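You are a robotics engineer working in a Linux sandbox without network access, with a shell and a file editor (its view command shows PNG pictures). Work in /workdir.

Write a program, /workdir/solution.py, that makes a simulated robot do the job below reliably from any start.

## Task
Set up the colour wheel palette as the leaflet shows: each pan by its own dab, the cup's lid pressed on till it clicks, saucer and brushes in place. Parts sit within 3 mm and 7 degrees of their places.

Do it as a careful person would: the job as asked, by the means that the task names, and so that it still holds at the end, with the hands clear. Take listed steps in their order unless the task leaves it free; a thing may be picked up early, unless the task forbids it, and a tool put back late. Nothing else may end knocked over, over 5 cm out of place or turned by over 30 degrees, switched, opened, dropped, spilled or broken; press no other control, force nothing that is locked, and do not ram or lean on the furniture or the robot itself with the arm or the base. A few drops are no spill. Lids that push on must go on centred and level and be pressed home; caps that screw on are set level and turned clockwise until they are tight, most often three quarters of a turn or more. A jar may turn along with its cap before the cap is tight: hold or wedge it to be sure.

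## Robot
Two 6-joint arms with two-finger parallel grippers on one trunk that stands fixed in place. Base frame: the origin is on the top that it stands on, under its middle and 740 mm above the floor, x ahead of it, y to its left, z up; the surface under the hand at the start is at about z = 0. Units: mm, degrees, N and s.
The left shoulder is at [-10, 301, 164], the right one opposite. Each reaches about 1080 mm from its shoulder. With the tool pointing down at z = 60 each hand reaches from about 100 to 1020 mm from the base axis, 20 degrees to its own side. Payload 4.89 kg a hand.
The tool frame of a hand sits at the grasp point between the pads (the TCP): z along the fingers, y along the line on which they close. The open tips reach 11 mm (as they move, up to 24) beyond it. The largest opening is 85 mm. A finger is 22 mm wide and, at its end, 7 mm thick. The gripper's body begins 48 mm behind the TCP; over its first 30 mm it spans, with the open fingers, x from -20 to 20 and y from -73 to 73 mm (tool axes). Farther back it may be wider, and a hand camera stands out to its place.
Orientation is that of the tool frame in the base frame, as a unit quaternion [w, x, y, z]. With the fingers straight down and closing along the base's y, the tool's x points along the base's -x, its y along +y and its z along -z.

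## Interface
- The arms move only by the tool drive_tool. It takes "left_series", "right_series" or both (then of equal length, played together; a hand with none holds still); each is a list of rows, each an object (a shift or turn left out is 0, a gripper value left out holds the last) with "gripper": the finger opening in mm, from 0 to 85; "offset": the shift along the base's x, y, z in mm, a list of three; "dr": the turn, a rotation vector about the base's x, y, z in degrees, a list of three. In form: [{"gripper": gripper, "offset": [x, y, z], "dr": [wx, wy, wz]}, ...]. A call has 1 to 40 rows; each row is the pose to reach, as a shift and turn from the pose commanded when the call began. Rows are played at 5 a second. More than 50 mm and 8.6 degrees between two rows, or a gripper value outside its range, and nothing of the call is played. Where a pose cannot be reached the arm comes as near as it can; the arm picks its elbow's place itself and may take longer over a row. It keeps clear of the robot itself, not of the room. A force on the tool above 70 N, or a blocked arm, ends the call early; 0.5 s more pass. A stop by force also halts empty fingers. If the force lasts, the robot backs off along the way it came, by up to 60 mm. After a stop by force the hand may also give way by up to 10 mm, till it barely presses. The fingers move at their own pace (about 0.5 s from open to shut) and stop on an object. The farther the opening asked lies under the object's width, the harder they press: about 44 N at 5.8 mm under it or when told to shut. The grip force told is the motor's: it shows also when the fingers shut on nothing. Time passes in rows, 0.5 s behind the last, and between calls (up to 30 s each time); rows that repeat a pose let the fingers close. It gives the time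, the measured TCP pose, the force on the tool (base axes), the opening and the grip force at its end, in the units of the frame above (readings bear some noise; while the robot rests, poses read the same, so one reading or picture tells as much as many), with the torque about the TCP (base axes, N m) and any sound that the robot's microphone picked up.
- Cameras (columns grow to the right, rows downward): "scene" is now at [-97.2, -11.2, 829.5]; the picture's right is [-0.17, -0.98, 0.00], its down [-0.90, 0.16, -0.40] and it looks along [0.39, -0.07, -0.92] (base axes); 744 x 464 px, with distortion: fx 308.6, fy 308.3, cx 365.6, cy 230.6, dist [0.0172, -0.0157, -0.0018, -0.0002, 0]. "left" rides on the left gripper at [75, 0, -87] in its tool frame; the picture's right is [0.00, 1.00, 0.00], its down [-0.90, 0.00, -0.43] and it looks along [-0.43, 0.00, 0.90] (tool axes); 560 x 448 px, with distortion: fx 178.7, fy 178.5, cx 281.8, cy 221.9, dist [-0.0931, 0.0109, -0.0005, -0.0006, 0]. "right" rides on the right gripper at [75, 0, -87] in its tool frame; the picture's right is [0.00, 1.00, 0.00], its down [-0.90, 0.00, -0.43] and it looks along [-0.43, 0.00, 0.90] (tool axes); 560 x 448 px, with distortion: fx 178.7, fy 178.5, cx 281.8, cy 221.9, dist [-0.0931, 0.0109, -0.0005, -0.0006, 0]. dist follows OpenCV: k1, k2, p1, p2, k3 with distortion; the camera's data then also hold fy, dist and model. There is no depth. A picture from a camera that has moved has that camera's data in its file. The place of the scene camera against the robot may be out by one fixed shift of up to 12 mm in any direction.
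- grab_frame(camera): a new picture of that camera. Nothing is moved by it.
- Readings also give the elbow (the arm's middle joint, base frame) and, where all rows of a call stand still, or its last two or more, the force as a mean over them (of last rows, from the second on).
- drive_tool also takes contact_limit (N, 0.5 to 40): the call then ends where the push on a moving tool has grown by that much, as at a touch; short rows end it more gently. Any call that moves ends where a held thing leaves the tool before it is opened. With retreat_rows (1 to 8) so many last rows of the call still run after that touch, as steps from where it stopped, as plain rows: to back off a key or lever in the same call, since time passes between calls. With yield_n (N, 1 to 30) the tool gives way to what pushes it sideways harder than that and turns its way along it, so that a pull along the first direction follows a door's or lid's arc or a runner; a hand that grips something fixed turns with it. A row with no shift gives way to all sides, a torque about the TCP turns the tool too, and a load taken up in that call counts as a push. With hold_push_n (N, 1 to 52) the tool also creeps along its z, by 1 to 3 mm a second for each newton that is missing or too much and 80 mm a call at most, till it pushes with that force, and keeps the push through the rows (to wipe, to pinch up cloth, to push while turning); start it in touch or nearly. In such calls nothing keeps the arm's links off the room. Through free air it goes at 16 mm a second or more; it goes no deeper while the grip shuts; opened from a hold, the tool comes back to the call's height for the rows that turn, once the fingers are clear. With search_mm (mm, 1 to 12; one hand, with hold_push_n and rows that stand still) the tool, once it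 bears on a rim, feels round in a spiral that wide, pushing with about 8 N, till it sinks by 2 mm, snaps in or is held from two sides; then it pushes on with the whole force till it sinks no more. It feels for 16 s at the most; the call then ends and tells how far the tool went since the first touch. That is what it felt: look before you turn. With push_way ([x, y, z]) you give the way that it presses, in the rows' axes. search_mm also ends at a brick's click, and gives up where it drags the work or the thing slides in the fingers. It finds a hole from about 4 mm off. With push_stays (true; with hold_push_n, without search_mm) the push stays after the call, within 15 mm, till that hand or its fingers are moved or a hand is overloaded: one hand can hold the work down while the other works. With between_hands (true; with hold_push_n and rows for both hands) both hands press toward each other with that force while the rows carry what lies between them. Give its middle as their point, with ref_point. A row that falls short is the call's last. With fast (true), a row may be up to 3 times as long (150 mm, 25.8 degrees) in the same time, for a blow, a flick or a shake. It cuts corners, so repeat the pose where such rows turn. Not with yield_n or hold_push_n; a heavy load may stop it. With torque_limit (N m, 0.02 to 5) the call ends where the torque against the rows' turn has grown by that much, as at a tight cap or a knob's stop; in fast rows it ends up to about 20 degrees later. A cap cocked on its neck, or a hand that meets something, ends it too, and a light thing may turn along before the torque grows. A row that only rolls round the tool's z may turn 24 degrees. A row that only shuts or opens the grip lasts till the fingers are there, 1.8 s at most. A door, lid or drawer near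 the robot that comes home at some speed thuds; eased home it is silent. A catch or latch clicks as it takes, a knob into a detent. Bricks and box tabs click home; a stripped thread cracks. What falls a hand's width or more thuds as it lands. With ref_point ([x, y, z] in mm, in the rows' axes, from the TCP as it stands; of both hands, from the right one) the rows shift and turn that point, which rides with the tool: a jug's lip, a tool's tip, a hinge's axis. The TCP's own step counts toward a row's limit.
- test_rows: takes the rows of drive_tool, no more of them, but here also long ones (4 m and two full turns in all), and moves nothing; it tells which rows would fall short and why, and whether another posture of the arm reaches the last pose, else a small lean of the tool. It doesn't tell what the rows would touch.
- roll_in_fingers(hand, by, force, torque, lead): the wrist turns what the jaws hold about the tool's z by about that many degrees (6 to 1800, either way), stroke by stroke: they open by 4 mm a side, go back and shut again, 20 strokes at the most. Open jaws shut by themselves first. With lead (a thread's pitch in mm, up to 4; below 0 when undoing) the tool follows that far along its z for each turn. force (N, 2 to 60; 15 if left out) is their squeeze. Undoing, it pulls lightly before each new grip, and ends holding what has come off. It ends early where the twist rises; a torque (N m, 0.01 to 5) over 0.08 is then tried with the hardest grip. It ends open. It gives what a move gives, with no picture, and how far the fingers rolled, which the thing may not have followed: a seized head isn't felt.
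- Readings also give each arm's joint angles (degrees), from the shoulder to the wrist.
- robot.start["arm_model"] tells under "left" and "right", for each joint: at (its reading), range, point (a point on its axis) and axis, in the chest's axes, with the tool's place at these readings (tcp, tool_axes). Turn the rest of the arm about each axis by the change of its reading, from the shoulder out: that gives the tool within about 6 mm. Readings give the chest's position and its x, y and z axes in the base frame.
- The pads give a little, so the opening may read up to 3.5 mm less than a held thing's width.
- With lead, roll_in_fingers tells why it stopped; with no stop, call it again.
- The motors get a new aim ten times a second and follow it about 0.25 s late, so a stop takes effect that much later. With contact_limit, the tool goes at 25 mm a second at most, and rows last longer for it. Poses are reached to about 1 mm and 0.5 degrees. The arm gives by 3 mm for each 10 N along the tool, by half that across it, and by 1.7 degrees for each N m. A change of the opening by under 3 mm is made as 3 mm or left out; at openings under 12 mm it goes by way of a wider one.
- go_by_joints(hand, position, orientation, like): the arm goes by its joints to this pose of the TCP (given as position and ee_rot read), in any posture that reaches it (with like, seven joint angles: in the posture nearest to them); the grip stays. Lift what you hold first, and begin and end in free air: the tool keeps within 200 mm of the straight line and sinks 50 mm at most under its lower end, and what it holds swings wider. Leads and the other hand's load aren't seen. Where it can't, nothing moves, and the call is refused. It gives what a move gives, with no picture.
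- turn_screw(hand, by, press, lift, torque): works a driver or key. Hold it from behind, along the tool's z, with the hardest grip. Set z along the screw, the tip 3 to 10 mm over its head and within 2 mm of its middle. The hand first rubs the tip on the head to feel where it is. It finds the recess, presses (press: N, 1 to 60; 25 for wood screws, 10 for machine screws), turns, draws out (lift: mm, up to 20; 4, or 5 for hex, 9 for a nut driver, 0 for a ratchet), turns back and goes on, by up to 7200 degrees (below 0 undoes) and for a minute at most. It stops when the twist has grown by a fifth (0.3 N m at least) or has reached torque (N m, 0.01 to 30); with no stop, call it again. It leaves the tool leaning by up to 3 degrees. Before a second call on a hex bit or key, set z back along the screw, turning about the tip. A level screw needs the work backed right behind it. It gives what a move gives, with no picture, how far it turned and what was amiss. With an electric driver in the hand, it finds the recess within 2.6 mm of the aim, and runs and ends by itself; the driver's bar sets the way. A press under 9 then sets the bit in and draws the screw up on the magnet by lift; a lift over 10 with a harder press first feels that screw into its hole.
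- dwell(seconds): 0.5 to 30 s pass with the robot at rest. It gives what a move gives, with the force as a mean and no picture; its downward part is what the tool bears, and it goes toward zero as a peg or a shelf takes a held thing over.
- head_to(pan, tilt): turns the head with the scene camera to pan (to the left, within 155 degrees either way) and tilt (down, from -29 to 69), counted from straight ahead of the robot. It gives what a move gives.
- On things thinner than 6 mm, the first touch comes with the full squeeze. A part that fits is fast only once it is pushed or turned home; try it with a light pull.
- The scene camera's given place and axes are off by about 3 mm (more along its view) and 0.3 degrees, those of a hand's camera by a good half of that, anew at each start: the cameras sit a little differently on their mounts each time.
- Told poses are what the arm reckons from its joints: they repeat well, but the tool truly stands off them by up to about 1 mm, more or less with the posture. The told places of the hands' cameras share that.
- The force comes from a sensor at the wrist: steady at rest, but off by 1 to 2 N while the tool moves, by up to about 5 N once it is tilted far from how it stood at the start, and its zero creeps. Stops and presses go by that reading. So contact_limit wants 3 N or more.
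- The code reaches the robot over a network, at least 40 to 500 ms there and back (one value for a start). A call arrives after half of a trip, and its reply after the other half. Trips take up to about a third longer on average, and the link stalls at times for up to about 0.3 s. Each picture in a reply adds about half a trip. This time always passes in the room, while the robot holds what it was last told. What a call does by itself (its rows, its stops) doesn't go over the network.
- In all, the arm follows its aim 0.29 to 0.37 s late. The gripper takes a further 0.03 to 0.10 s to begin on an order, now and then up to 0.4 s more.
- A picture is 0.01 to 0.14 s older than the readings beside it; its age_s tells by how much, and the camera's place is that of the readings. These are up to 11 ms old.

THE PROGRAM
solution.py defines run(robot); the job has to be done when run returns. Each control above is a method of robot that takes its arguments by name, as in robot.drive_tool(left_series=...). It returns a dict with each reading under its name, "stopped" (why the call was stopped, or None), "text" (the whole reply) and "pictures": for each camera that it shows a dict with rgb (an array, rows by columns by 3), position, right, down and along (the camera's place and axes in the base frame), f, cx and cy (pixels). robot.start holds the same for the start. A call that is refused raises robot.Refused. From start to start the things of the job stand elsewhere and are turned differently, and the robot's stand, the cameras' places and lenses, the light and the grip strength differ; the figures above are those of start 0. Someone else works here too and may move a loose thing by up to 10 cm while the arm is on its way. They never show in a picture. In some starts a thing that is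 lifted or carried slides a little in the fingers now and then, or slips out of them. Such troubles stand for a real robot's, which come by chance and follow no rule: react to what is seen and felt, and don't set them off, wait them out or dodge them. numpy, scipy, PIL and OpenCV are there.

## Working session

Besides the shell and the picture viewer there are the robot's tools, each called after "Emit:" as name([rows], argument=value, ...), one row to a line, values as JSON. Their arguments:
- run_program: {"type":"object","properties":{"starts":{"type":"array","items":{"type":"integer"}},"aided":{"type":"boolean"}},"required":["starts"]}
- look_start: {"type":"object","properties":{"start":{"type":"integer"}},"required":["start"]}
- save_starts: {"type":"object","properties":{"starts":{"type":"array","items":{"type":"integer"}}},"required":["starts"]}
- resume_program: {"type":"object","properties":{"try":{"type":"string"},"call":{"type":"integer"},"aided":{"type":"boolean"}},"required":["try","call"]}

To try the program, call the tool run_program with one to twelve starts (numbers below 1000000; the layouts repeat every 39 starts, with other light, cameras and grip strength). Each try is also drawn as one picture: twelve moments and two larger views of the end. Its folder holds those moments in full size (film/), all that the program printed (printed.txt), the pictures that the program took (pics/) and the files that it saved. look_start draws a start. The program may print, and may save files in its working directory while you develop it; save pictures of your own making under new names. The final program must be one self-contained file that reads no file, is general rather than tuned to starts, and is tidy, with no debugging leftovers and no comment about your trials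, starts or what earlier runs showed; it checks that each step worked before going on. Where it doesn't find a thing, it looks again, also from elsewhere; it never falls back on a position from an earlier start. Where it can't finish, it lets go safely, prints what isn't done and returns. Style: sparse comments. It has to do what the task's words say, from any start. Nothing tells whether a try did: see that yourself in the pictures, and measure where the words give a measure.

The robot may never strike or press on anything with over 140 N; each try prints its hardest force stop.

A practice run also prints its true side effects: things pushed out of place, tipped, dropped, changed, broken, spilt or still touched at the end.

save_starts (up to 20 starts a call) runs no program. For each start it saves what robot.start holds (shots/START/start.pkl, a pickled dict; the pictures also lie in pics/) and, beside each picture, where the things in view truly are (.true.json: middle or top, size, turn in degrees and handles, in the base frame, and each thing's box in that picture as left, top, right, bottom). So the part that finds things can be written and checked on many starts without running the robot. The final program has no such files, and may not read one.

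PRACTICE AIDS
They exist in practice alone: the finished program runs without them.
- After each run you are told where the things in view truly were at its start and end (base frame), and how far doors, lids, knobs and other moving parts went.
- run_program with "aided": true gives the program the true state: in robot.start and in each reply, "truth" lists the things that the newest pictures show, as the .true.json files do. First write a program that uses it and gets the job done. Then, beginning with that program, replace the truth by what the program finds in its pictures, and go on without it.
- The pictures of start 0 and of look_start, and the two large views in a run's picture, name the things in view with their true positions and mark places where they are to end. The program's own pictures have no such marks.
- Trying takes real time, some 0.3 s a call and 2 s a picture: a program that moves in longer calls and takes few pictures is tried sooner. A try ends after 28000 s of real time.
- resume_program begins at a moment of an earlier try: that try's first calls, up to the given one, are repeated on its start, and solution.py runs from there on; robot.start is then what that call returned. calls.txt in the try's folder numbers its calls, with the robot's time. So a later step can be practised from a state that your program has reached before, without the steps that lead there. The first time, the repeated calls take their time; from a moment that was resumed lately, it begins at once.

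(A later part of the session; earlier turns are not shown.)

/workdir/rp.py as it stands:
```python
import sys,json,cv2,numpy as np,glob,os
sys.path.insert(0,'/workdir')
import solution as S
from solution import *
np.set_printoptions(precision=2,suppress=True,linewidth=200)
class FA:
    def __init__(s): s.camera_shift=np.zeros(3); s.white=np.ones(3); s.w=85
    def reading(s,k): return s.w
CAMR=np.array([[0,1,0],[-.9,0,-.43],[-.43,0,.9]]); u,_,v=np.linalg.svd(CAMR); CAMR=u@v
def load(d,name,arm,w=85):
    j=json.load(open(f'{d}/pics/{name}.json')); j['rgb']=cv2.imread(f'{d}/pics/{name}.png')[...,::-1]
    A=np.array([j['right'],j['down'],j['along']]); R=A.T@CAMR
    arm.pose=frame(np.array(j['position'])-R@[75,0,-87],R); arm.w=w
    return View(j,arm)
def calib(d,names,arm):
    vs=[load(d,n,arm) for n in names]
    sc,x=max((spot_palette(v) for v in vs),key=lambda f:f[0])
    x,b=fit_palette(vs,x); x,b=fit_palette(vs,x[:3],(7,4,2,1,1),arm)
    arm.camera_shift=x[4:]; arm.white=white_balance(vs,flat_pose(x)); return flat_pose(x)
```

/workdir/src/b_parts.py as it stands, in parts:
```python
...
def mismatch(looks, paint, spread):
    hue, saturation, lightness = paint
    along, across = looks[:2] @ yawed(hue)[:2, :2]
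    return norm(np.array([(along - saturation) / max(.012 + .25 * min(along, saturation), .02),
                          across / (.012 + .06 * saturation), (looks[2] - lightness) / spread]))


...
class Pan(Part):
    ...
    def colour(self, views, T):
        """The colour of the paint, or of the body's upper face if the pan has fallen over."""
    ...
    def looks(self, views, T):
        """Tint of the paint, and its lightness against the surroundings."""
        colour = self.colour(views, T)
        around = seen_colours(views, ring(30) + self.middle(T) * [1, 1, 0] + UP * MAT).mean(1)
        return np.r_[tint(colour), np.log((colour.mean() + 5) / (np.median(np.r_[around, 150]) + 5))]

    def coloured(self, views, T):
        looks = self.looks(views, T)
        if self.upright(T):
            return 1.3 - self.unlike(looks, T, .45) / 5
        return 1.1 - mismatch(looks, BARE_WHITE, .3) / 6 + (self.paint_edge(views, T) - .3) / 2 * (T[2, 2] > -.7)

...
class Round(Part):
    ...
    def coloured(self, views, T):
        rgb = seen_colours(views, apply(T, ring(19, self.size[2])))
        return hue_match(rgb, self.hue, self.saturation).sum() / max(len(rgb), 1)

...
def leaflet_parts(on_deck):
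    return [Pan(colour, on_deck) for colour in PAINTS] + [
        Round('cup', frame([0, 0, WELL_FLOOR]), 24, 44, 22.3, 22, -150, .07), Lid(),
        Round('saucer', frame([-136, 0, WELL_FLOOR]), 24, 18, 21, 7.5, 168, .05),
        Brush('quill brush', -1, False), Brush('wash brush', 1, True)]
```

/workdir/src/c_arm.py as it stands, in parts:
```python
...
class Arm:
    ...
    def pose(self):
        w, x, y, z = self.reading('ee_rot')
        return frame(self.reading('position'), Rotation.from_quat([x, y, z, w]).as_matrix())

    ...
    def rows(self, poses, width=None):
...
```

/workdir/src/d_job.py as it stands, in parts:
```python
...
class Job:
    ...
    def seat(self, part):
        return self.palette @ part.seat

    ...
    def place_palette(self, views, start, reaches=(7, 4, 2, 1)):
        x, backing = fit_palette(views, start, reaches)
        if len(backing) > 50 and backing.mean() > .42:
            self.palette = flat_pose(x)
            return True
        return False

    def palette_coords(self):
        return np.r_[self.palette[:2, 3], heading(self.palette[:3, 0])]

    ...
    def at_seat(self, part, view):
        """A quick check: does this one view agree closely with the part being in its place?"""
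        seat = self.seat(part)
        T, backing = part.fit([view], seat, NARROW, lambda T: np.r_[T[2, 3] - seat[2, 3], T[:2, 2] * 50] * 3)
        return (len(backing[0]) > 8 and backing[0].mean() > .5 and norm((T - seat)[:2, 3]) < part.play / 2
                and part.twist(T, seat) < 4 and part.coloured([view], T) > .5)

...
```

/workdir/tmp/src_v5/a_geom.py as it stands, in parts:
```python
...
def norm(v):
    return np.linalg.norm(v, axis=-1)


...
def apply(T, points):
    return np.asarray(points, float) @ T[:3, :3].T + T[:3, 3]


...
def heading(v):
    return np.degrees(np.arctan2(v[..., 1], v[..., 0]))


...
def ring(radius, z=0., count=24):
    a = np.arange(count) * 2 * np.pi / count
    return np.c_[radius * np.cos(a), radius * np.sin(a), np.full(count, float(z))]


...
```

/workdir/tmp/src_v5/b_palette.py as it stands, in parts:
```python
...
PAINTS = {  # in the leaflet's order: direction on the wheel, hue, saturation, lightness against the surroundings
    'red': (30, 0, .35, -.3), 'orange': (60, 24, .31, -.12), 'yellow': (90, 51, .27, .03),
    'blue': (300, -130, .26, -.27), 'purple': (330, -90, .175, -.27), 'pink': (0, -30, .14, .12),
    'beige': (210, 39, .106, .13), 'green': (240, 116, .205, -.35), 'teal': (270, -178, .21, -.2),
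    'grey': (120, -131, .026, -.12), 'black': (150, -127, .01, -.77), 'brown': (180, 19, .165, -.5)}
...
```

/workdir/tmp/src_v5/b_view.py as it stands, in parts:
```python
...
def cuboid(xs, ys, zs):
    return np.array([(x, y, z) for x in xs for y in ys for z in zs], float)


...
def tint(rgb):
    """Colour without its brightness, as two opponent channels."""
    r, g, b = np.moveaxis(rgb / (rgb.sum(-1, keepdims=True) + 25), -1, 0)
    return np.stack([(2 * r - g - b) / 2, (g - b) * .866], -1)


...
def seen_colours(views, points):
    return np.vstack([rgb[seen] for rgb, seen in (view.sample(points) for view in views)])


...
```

View /workdir/tmp/endm.png

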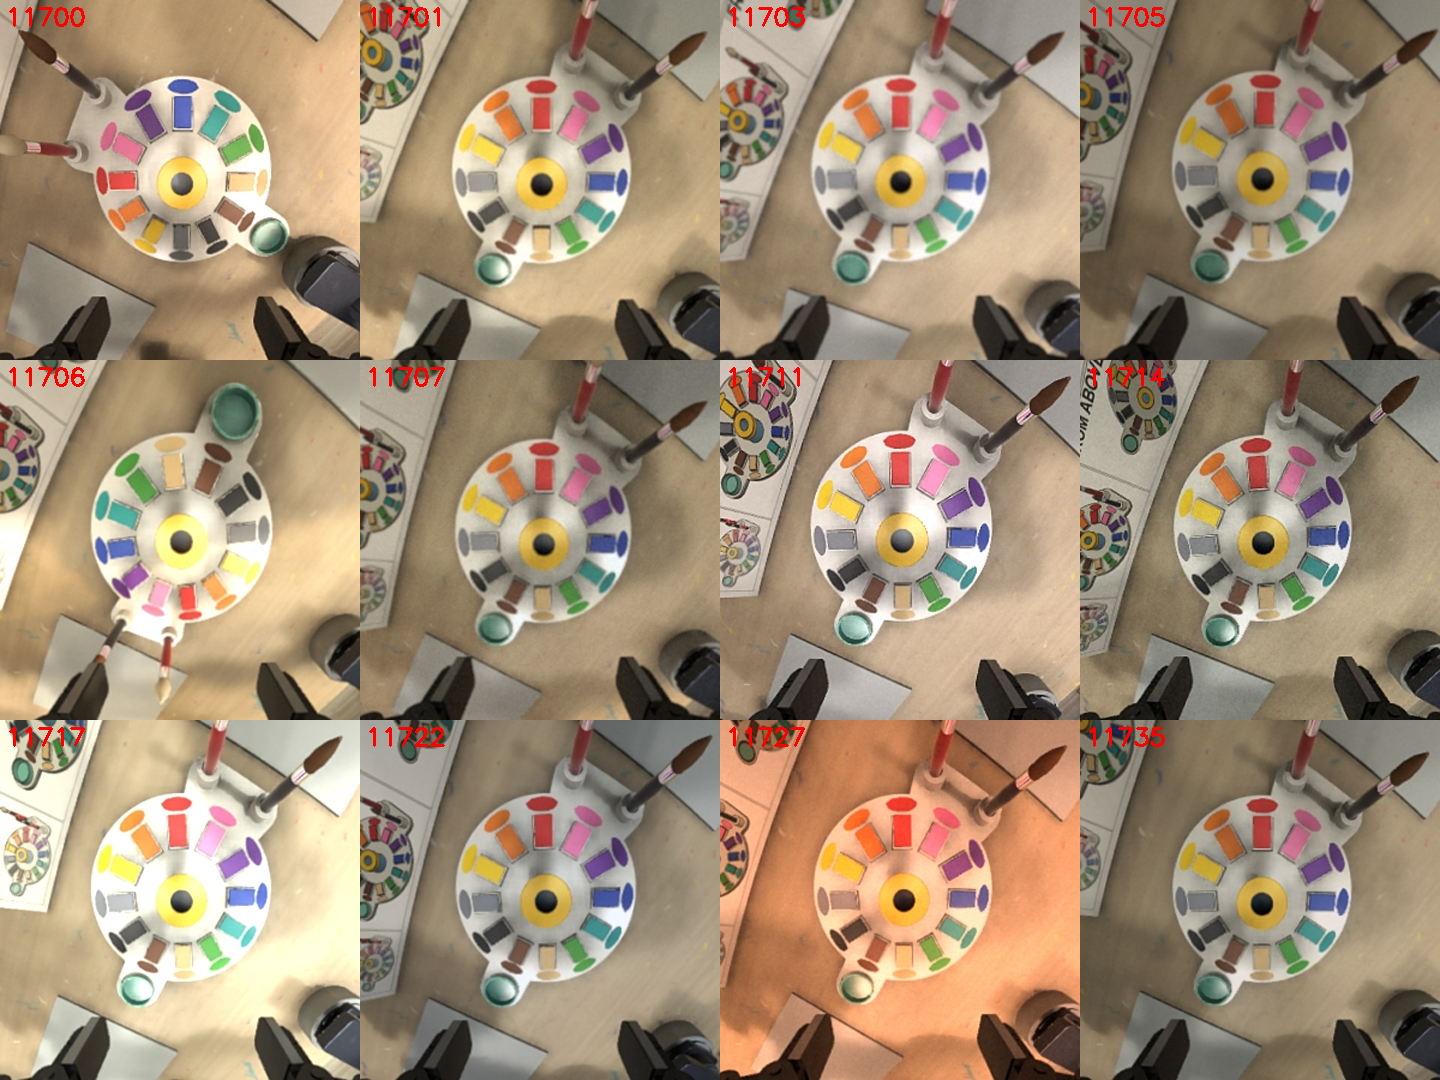

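View /workdir/tmp/m.png

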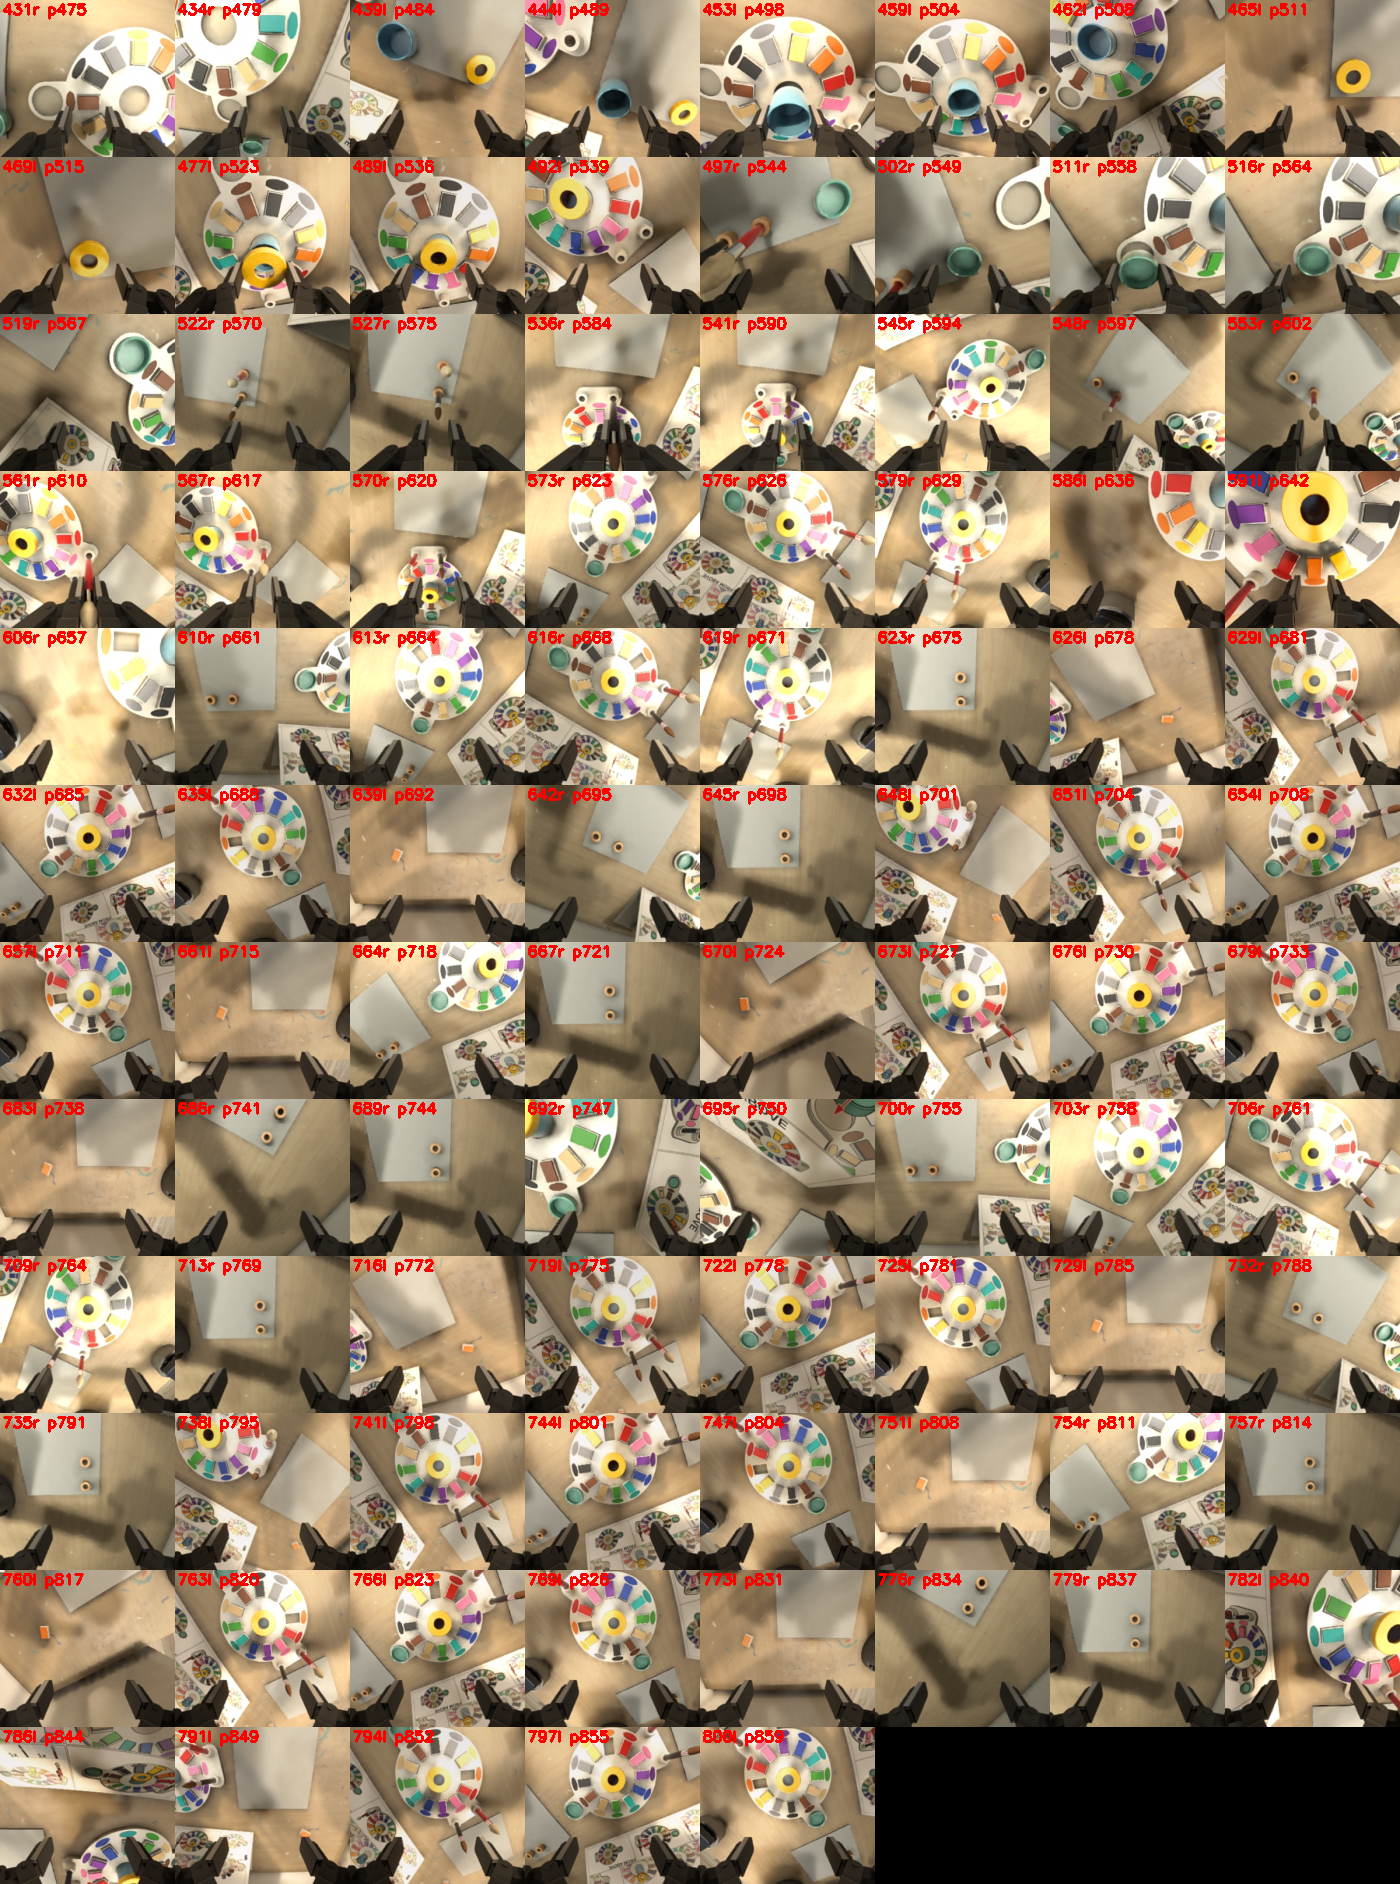

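```bash
cd /workdir && cat > t_rev.py <<'EOF'
from rp import *
import warnings; warnings.simplefilter('ignore')
d='runs/054_start11706'
fs=sorted([os.path.basename(f)[:-4] for f in glob.glob(d+'/pics/*.png')],key=lambda f:int(f.split('_')[0]))[3:]
a=FA(); pal=calib(d,[f for f in fs if 'right' in f][1:4],a); print(a.camera_shift,a.white)
views=[load(d,n+'_right',a) for n in ('623','626','629')]
j=Job.__new__(Job); j.parts=leaflet_parts(j.on_deck); j.palette=pal; j.place_palette(views,j.palette_coords())
pans=j.parts[:12]
for p in pans:
    T=j.seat(p);l=p.looks(views,T)
    m=np.array([mismatch(l,q.paint,.27) for q in pans])
    print(f'{p.name:11}',*[(p.colour([v],T)*a.white).round() for v in views],round(mismatch(l,p.paint,.27),1),pans[m.argmin()].name,m.min().round(1),[j.at_seat(p,v) for v in views])
for p in j.parts[12:]: print(p.name,[j.at_seat(p,v) for v in views],[round(p.coloured([v],j.seat(p)),2) for v in views])
cv2.imwrite('tmp/m.png',np.hstack([cv2.resize(cv2.imread(f'{d}/pics/{n}_right.png')[40:260,170:390],(460,460),interpolation=cv2.INTER_CUBIC) for n in ('623','626','629')]))
EOF
python3 t_rev.py
```

```text
[0.37 0.68 2.21] [1.09 1.02 0.89]
red pan     [255. 119. 105.] [255. 123. 109.] [253.  94.  81.] 1.6 red pan 1.6 [np.True_, np.True_, np.True_]
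orange pan  [255. 217. 145.] [255. 219. 148.] [254. 191. 105.] 5.9 beige pan 1.1 [np.False_, np.False_, np.False_]
yellow pan  [254. 254. 198.] [254. 254. 200.] [255. 254. 162.] 12.4 grey pan 2.9 [np.False_, np.False_, np.False_]
blue pan    [ 94. 114. 199.] [ 72.  89. 161.] [101. 120. 202.] 0.3 blue pan 0.3 [np.True_, np.True_, np.True_]
purple pan  [189. 117. 205.] [185. 112. 199.] [173.  98. 183.] 0.6 purple pan 0.6 [np.True_, np.True_, np.True_]
pink pan    [255. 207. 234.] [255. 208. 236.] [252. 192. 216.] 4.2 purple pan 3.8 [np.False_, np.False_, np.True_]
beige pan   [218. 178. 113.] [225. 183. 117.] [250. 208. 142.] 0.5 beige pan 0.5 [np.True_, np.True_, np.True_]
green pan   [ 89. 165.  67.] [ 67. 127.  47.] [ 95. 165.  76.] 0.6 green pan 0.6 [np.True_, np.True_, np.True_]
teal pan    [ 80. 182. 166.] [ 59. 152. 134.] [ 85. 188. 171.] 0.6 teal pan 0.6 [np.True_, np.True_, np.True_]
grey pan    [204. 197. 186.] [187. 180. 168.] [182. 174. 162.] 0.5 grey pan 0.5 [np.True_, np.True_, np.True_]
black pan   [97. 93. 85.] [77. 75. 68.] [83. 80. 73.] 0.5 black pan 0.5 [np.True_, np.True_, np.True_]
brown pan   [127.  83.  58.] [124.  80.  57.] [133.  91.  67.] 0.7 brown pan 0.7 [np.True_, np.True_, np.True_]
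cup [np.False_, np.False_, np.False_] [np.float64(0.0), np.float64(0.0), np.float64(0.0)]
lid [np.False_, np.True_, np.False_] [np.float64(0.37), np.float64(0.54), np.float64(0.27)]
saucer [np.False_, np.True_, np.True_] [np.float64(0.99), np.float64(1.0), np.float64(1.0)]
quill brush [np.True_, np.True_, np.True_] [np.float64(0.98), np.float64(1.06), np.float64(1.07)]
wash brush [np.True_, np.True_, np.True_] [np.float64(1.01), np.float64(1.08), np.float64(1.09)]
```

View /workdir/tmp/m.png

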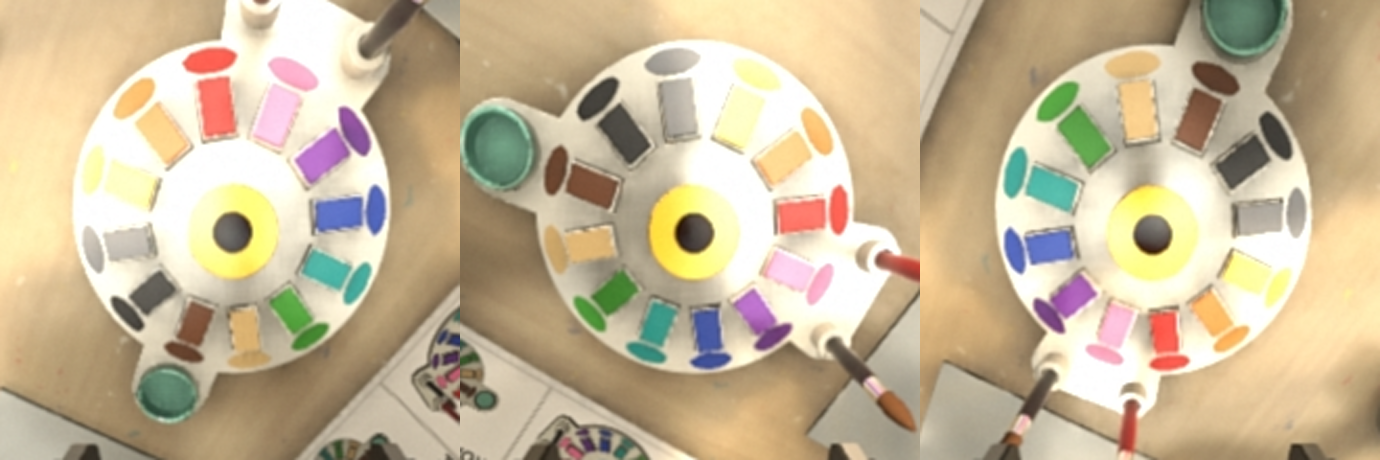

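```bash
cd /workdir && cat > t_dab.py <<'EOF'
from rp import *
import warnings,pickle; warnings.simplefilter('ignore')
from multiprocessing import Pool
def one(d):
    fs=sorted([os.path.basename(f)[:-4] for f in glob.glob(d+'/pics/*.png')],key=lambda f:int(f.split('_')[0]))[3:]
    side=fs[-1].split('_')[1];S_=[f for f in fs if side in f]
    a=FA(); pal=calib(d,S_[1:4],a)
    first=[load(d,f,a) for f in S_[1:4]]
    last=[]
    for f in S_[::-1][:25]:
        v=load(d,f,a)
        if abs(a.pose[2,3]-205)<3 and norm(a.pose[:2,3]-pal[:2,3])<75: last.append(v)
        if len(last)==3: break
    if len(last)<2: return None
    j=Job.__new__(Job); j.parts=leaflet_parts(j.on_deck); j.palette=pal
    out={'d':d,'white':a.white}
    for key,vs in (('empty',first),('full',last)):
        j.place_palette(vs,j.palette_coords());rows=[]
        for p in j.parts[:12]:
            T=j.seat(p);pts=apply(T,cuboid((25,27.5,30),(-8,-4,0,4,8),[6]))
            rows.append([(p.colour([v],T),np.median(np.vstack([seen_colours([v],pts)]),0),p.coloured([v],T)) for v in vs])
        out[key]=rows
    out['looks']=[p.looks(last,j.seat(p)) for p in j.parts[:12]]
    out['lid']=[(np.median(seen_colours([v],apply(j.seat(j.parts[13]),ring(19,12))),0),j.parts[13].coloured([v],j.seat(j.parts[13]))) for v in last]
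    return out
if __name__=='__main__':
    ds=[d for k in('037','038','039','041','054') for d in sorted(glob.glob(f'runs/{k}_start*'))]
    with Pool(2) as p: r=[x for x in p.map(one,ds,1) if x]
    pickle.dump(r,open('tmp/dab.pkl','wb'));print(len(ds),len(r))
EOF
time python3 t_dab.py; cat > t_dab2.py <<'EOF'
from rp import *
import pickle
r=pickle.load(open('tmp/dab.pkl','rb'));names=list(PAINTS)
dist=lambda a,b:norm(tint(a)-tint(b))
for k,n in enumerate(names):
    f=np.array([(dist(c,dab),col,(c*x['white']).max(),norm(tint(c)),norm(tint(dab))) for x in r for c,dab,col in x['full'][k] if np.isfinite(dab).all()])
    e=np.array([(dist(c,dab),col,(c*x['white']).max()) for x in r for c,dab,col in x['empty'][k] if np.isfinite(dab).all()])
    cl=f[:,2]>248
    print(f'{n:7} n{len(f)} clipped {cl.sum()} fails {(f[:,1]<=.5).sum()} (clipped {(f[cl,1]<=.5).sum()}) dabdist',np.percentile(f[:,0],[50,95,100])*100,'failing:',np.sort(f[f[:,1]<=.5,0]*100)[:12],'empty min',(e[:,0].min()*100).round(1),'empty clipped',(e[:,2]>248).sum(),np.sort(e[e[:,2]>248,0]*100)[:5])
L=[(heading(tint(c)),norm(tint(c)),col,(c*x['white']).max(),x['d']) for x in r for c,col in x['lid']]
print(np.percentile([l[0] for l in L],[0,5,50,95,100]),np.percentile([l[1] for l in L],[0,5,50,95,100]))
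for l in sorted(L,key=lambda l:l[2])[:10]: print(np.array(l[:4]),l[4])
P=list(PAINTS.values())
for x in r:
    M=np.array([[mismatch(l,q[1:],.27) for q in P] for l in x['looks']]);x['M']=M
D=np.array([np.diag(x['M']) for x in r]);print(np.percentile(D,[50,90,98,100],0))
EOF
python3 t_dab2.py
```

```text
58 45
red     n135 clipped 7 fails 0 (clipped 0) dabdist [ 1.59  5.04 10.41] failing: [] empty min 24.5 empty clipped 0 []
orange  n135 clipped 14 fails 3 (clipped 3) dabdist [2.78 4.76 9.14] failing: [4.35 4.54 5.6 ] empty min 10.2 empty clipped 0 []
yellow  n135 clipped 32 fails 5 (clipped 4) dabdist [2.7  5.34 7.64] failing: [2.91 3.12 3.69 3.96 4.71] empty min 2.9 empty clipped 0 []
blue    n135 clipped 0 fails 0 (clipped 0) dabdist [2.25 3.43 4.16] failing: [] empty min 24.6 empty clipped 0 []
purple  n135 clipped 0 fails 0 (clipped 0) dabdist [0.84 2.25 2.87] failing: [] empty min 14.9 empty clipped 0 []
pink    n135 clipped 23 fails 3 (clipped 3) dabdist [1.23 4.1  8.23] failing: [3.79 4.07 4.18] empty min 8.1 empty clipped 0 []
beige   n135 clipped 36 fails 6 (clipped 2) dabdist [1.01 2.58 6.37] failing: [0.39 1.03 2.32 5.1  5.45 6.37] empty min 2.7 empty clipped 1 [5.82]
green   n135 clipped 0 fails 0 (clipped 0) dabdist [2.85 4.15 4.67] failing: [] empty min 18.4 empty clipped 1 [20.18]
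teal    n135 clipped 0 fails 0 (clipped 0) dabdist [1.69 3.02 3.85] failing: [] empty min 21.2 empty clipped 1 [24.85]
grey    n135 clipped 0 fails 3 (clipped 0) dabdist [0.21 0.56 1.04] failing: [0.12 0.28 0.71] empty min 3.1 empty clipped 0 []
black   n135 clipped 0 fails 3 (clipped 0) dabdist [0.42 1.1  2.94] failing: [0.94 2.21 2.94] empty min 0.3 empty clipped 0 []
brown   n135 clipped 0 fails 0 (clipped 0) dabdist [1.07 2.38 4.03] failing: [] empty min 8.4 empty clipped 1 [13.42]
[41.5  44.47 46.41 55.63 69.7 ] [0.1  0.14 0.23 0.31 0.34]
[ 69.7    0.11   0.28 254.66] runs/054_start11706
[ 68.54   0.13   0.39 254.93] runs/054_start11706
[ 68.45   0.13   0.45 254.78] runs/054_start11706
[ 69.59   0.12   0.46 254.4 ] runs/038_start3909
[ 66.28   0.1    0.5  246.93] runs/039_start3909
[ 47.49   0.18   0.6  253.5 ] runs/038_start3909
[ 55.65   0.13   0.62 246.22] runs/039_start3909
[ 46.66   0.18   0.74 227.5 ] runs/041_start7824
[ 42.88   0.18   0.74 192.29] runs/041_start7824
[ 51.61   0.15   0.74 245.92] runs/038_start3912
[[ 0.81  0.6   0.67  0.55  0.51  0.56  0.95  0.69  0.56  0.47  0.49  1.27]
 [ 1.06  1.15  1.38  0.95  0.95  1.04  1.51  0.83  0.79  0.76  1.02  1.75]
 [ 1.46  3.46  3.13  1.16  1.5   2.69  2.24  1.26  1.44  1.55  1.92  2.05]
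 [ 1.94  5.75 12.83  2.03  3.76  2.92  4.38  2.94  2.09  4.9   6.05  2.06]]
real	0m13.677s
user	0m24.840s
sys	0m0.727s
```

```bash
cd /workdir && md5sum solution.py && ls && wc -l src/*.py solution.py && cat build.sh
```

```text
12af4272b03e81260ecfd1eb5075ce29  solution.py
__pycache__
an_reach.py
base.py
build.sh
cam.py
chk.py
crops.py
dev.py
ds.py
e.py
ed.py
endm.py
fit0.py
fit_reach.py
fit_reach2.py
kin0.py
lg.sh
lib.py
mk.sh
mont.py
pics
rp.py
runs
shots
solution.py
src
start0
story.py
t1.py
t2.py
t_222.py
t_7818.py
t_beside.py
t_bind.py
t_br.py
t_br2.py
t_chain.py
t_col.py
t_col2.py
t_colfit.py
t_colplot.py
t_colstat.py
t_dab.py
t_dab2.py
t_dim.py
t_end.py
t_end2.py
t_f3.py
t_fall.py
t_feas.py
t_feas2.py
t_fit.py
t_fit2.py
t_fit3.py
t_hist.py
t_home.py
t_id.py
t_lid.py
t_lid2.py
t_lid3.py
t_lid4.py
t_lid5.py
t_pal.py
t_pan.py
t_pan2.py
t_pan3.py
t_pan4.py
t_rev.py
t_round.py
t_s1.py
t_s2.py
t_s3.py
t_s4.py
t_s5.py
t_s6.py
t_s7.py
t_seat.py
t_show.py
t_show2.py
t_side.py
t_spot.py
t_st.py
t_swap.py
t_when.py
tmp
tr.py
v1.py
v2.py
   153 src/a_geom.py
    77 src/b_palette.py
   492 src/b_parts.py
   157 src/b_view.py
   207 src/c_arm.py
   662 src/d_job.py
    82 src/x_collect.py
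   104 src/x_dev.py
    45 src/x_drop.py
  1748 solution.py
  3727 total
#!/bin/sh
cd /workdir/src; cat a_geom.py b_view.py b_palette.py b_parts.py c_arm.py d_job.py > ../solution.py
[ "$1" = dev ] && cat x_dev.py >> ../solution.py
python3 -m py_compile ../solution.py
```

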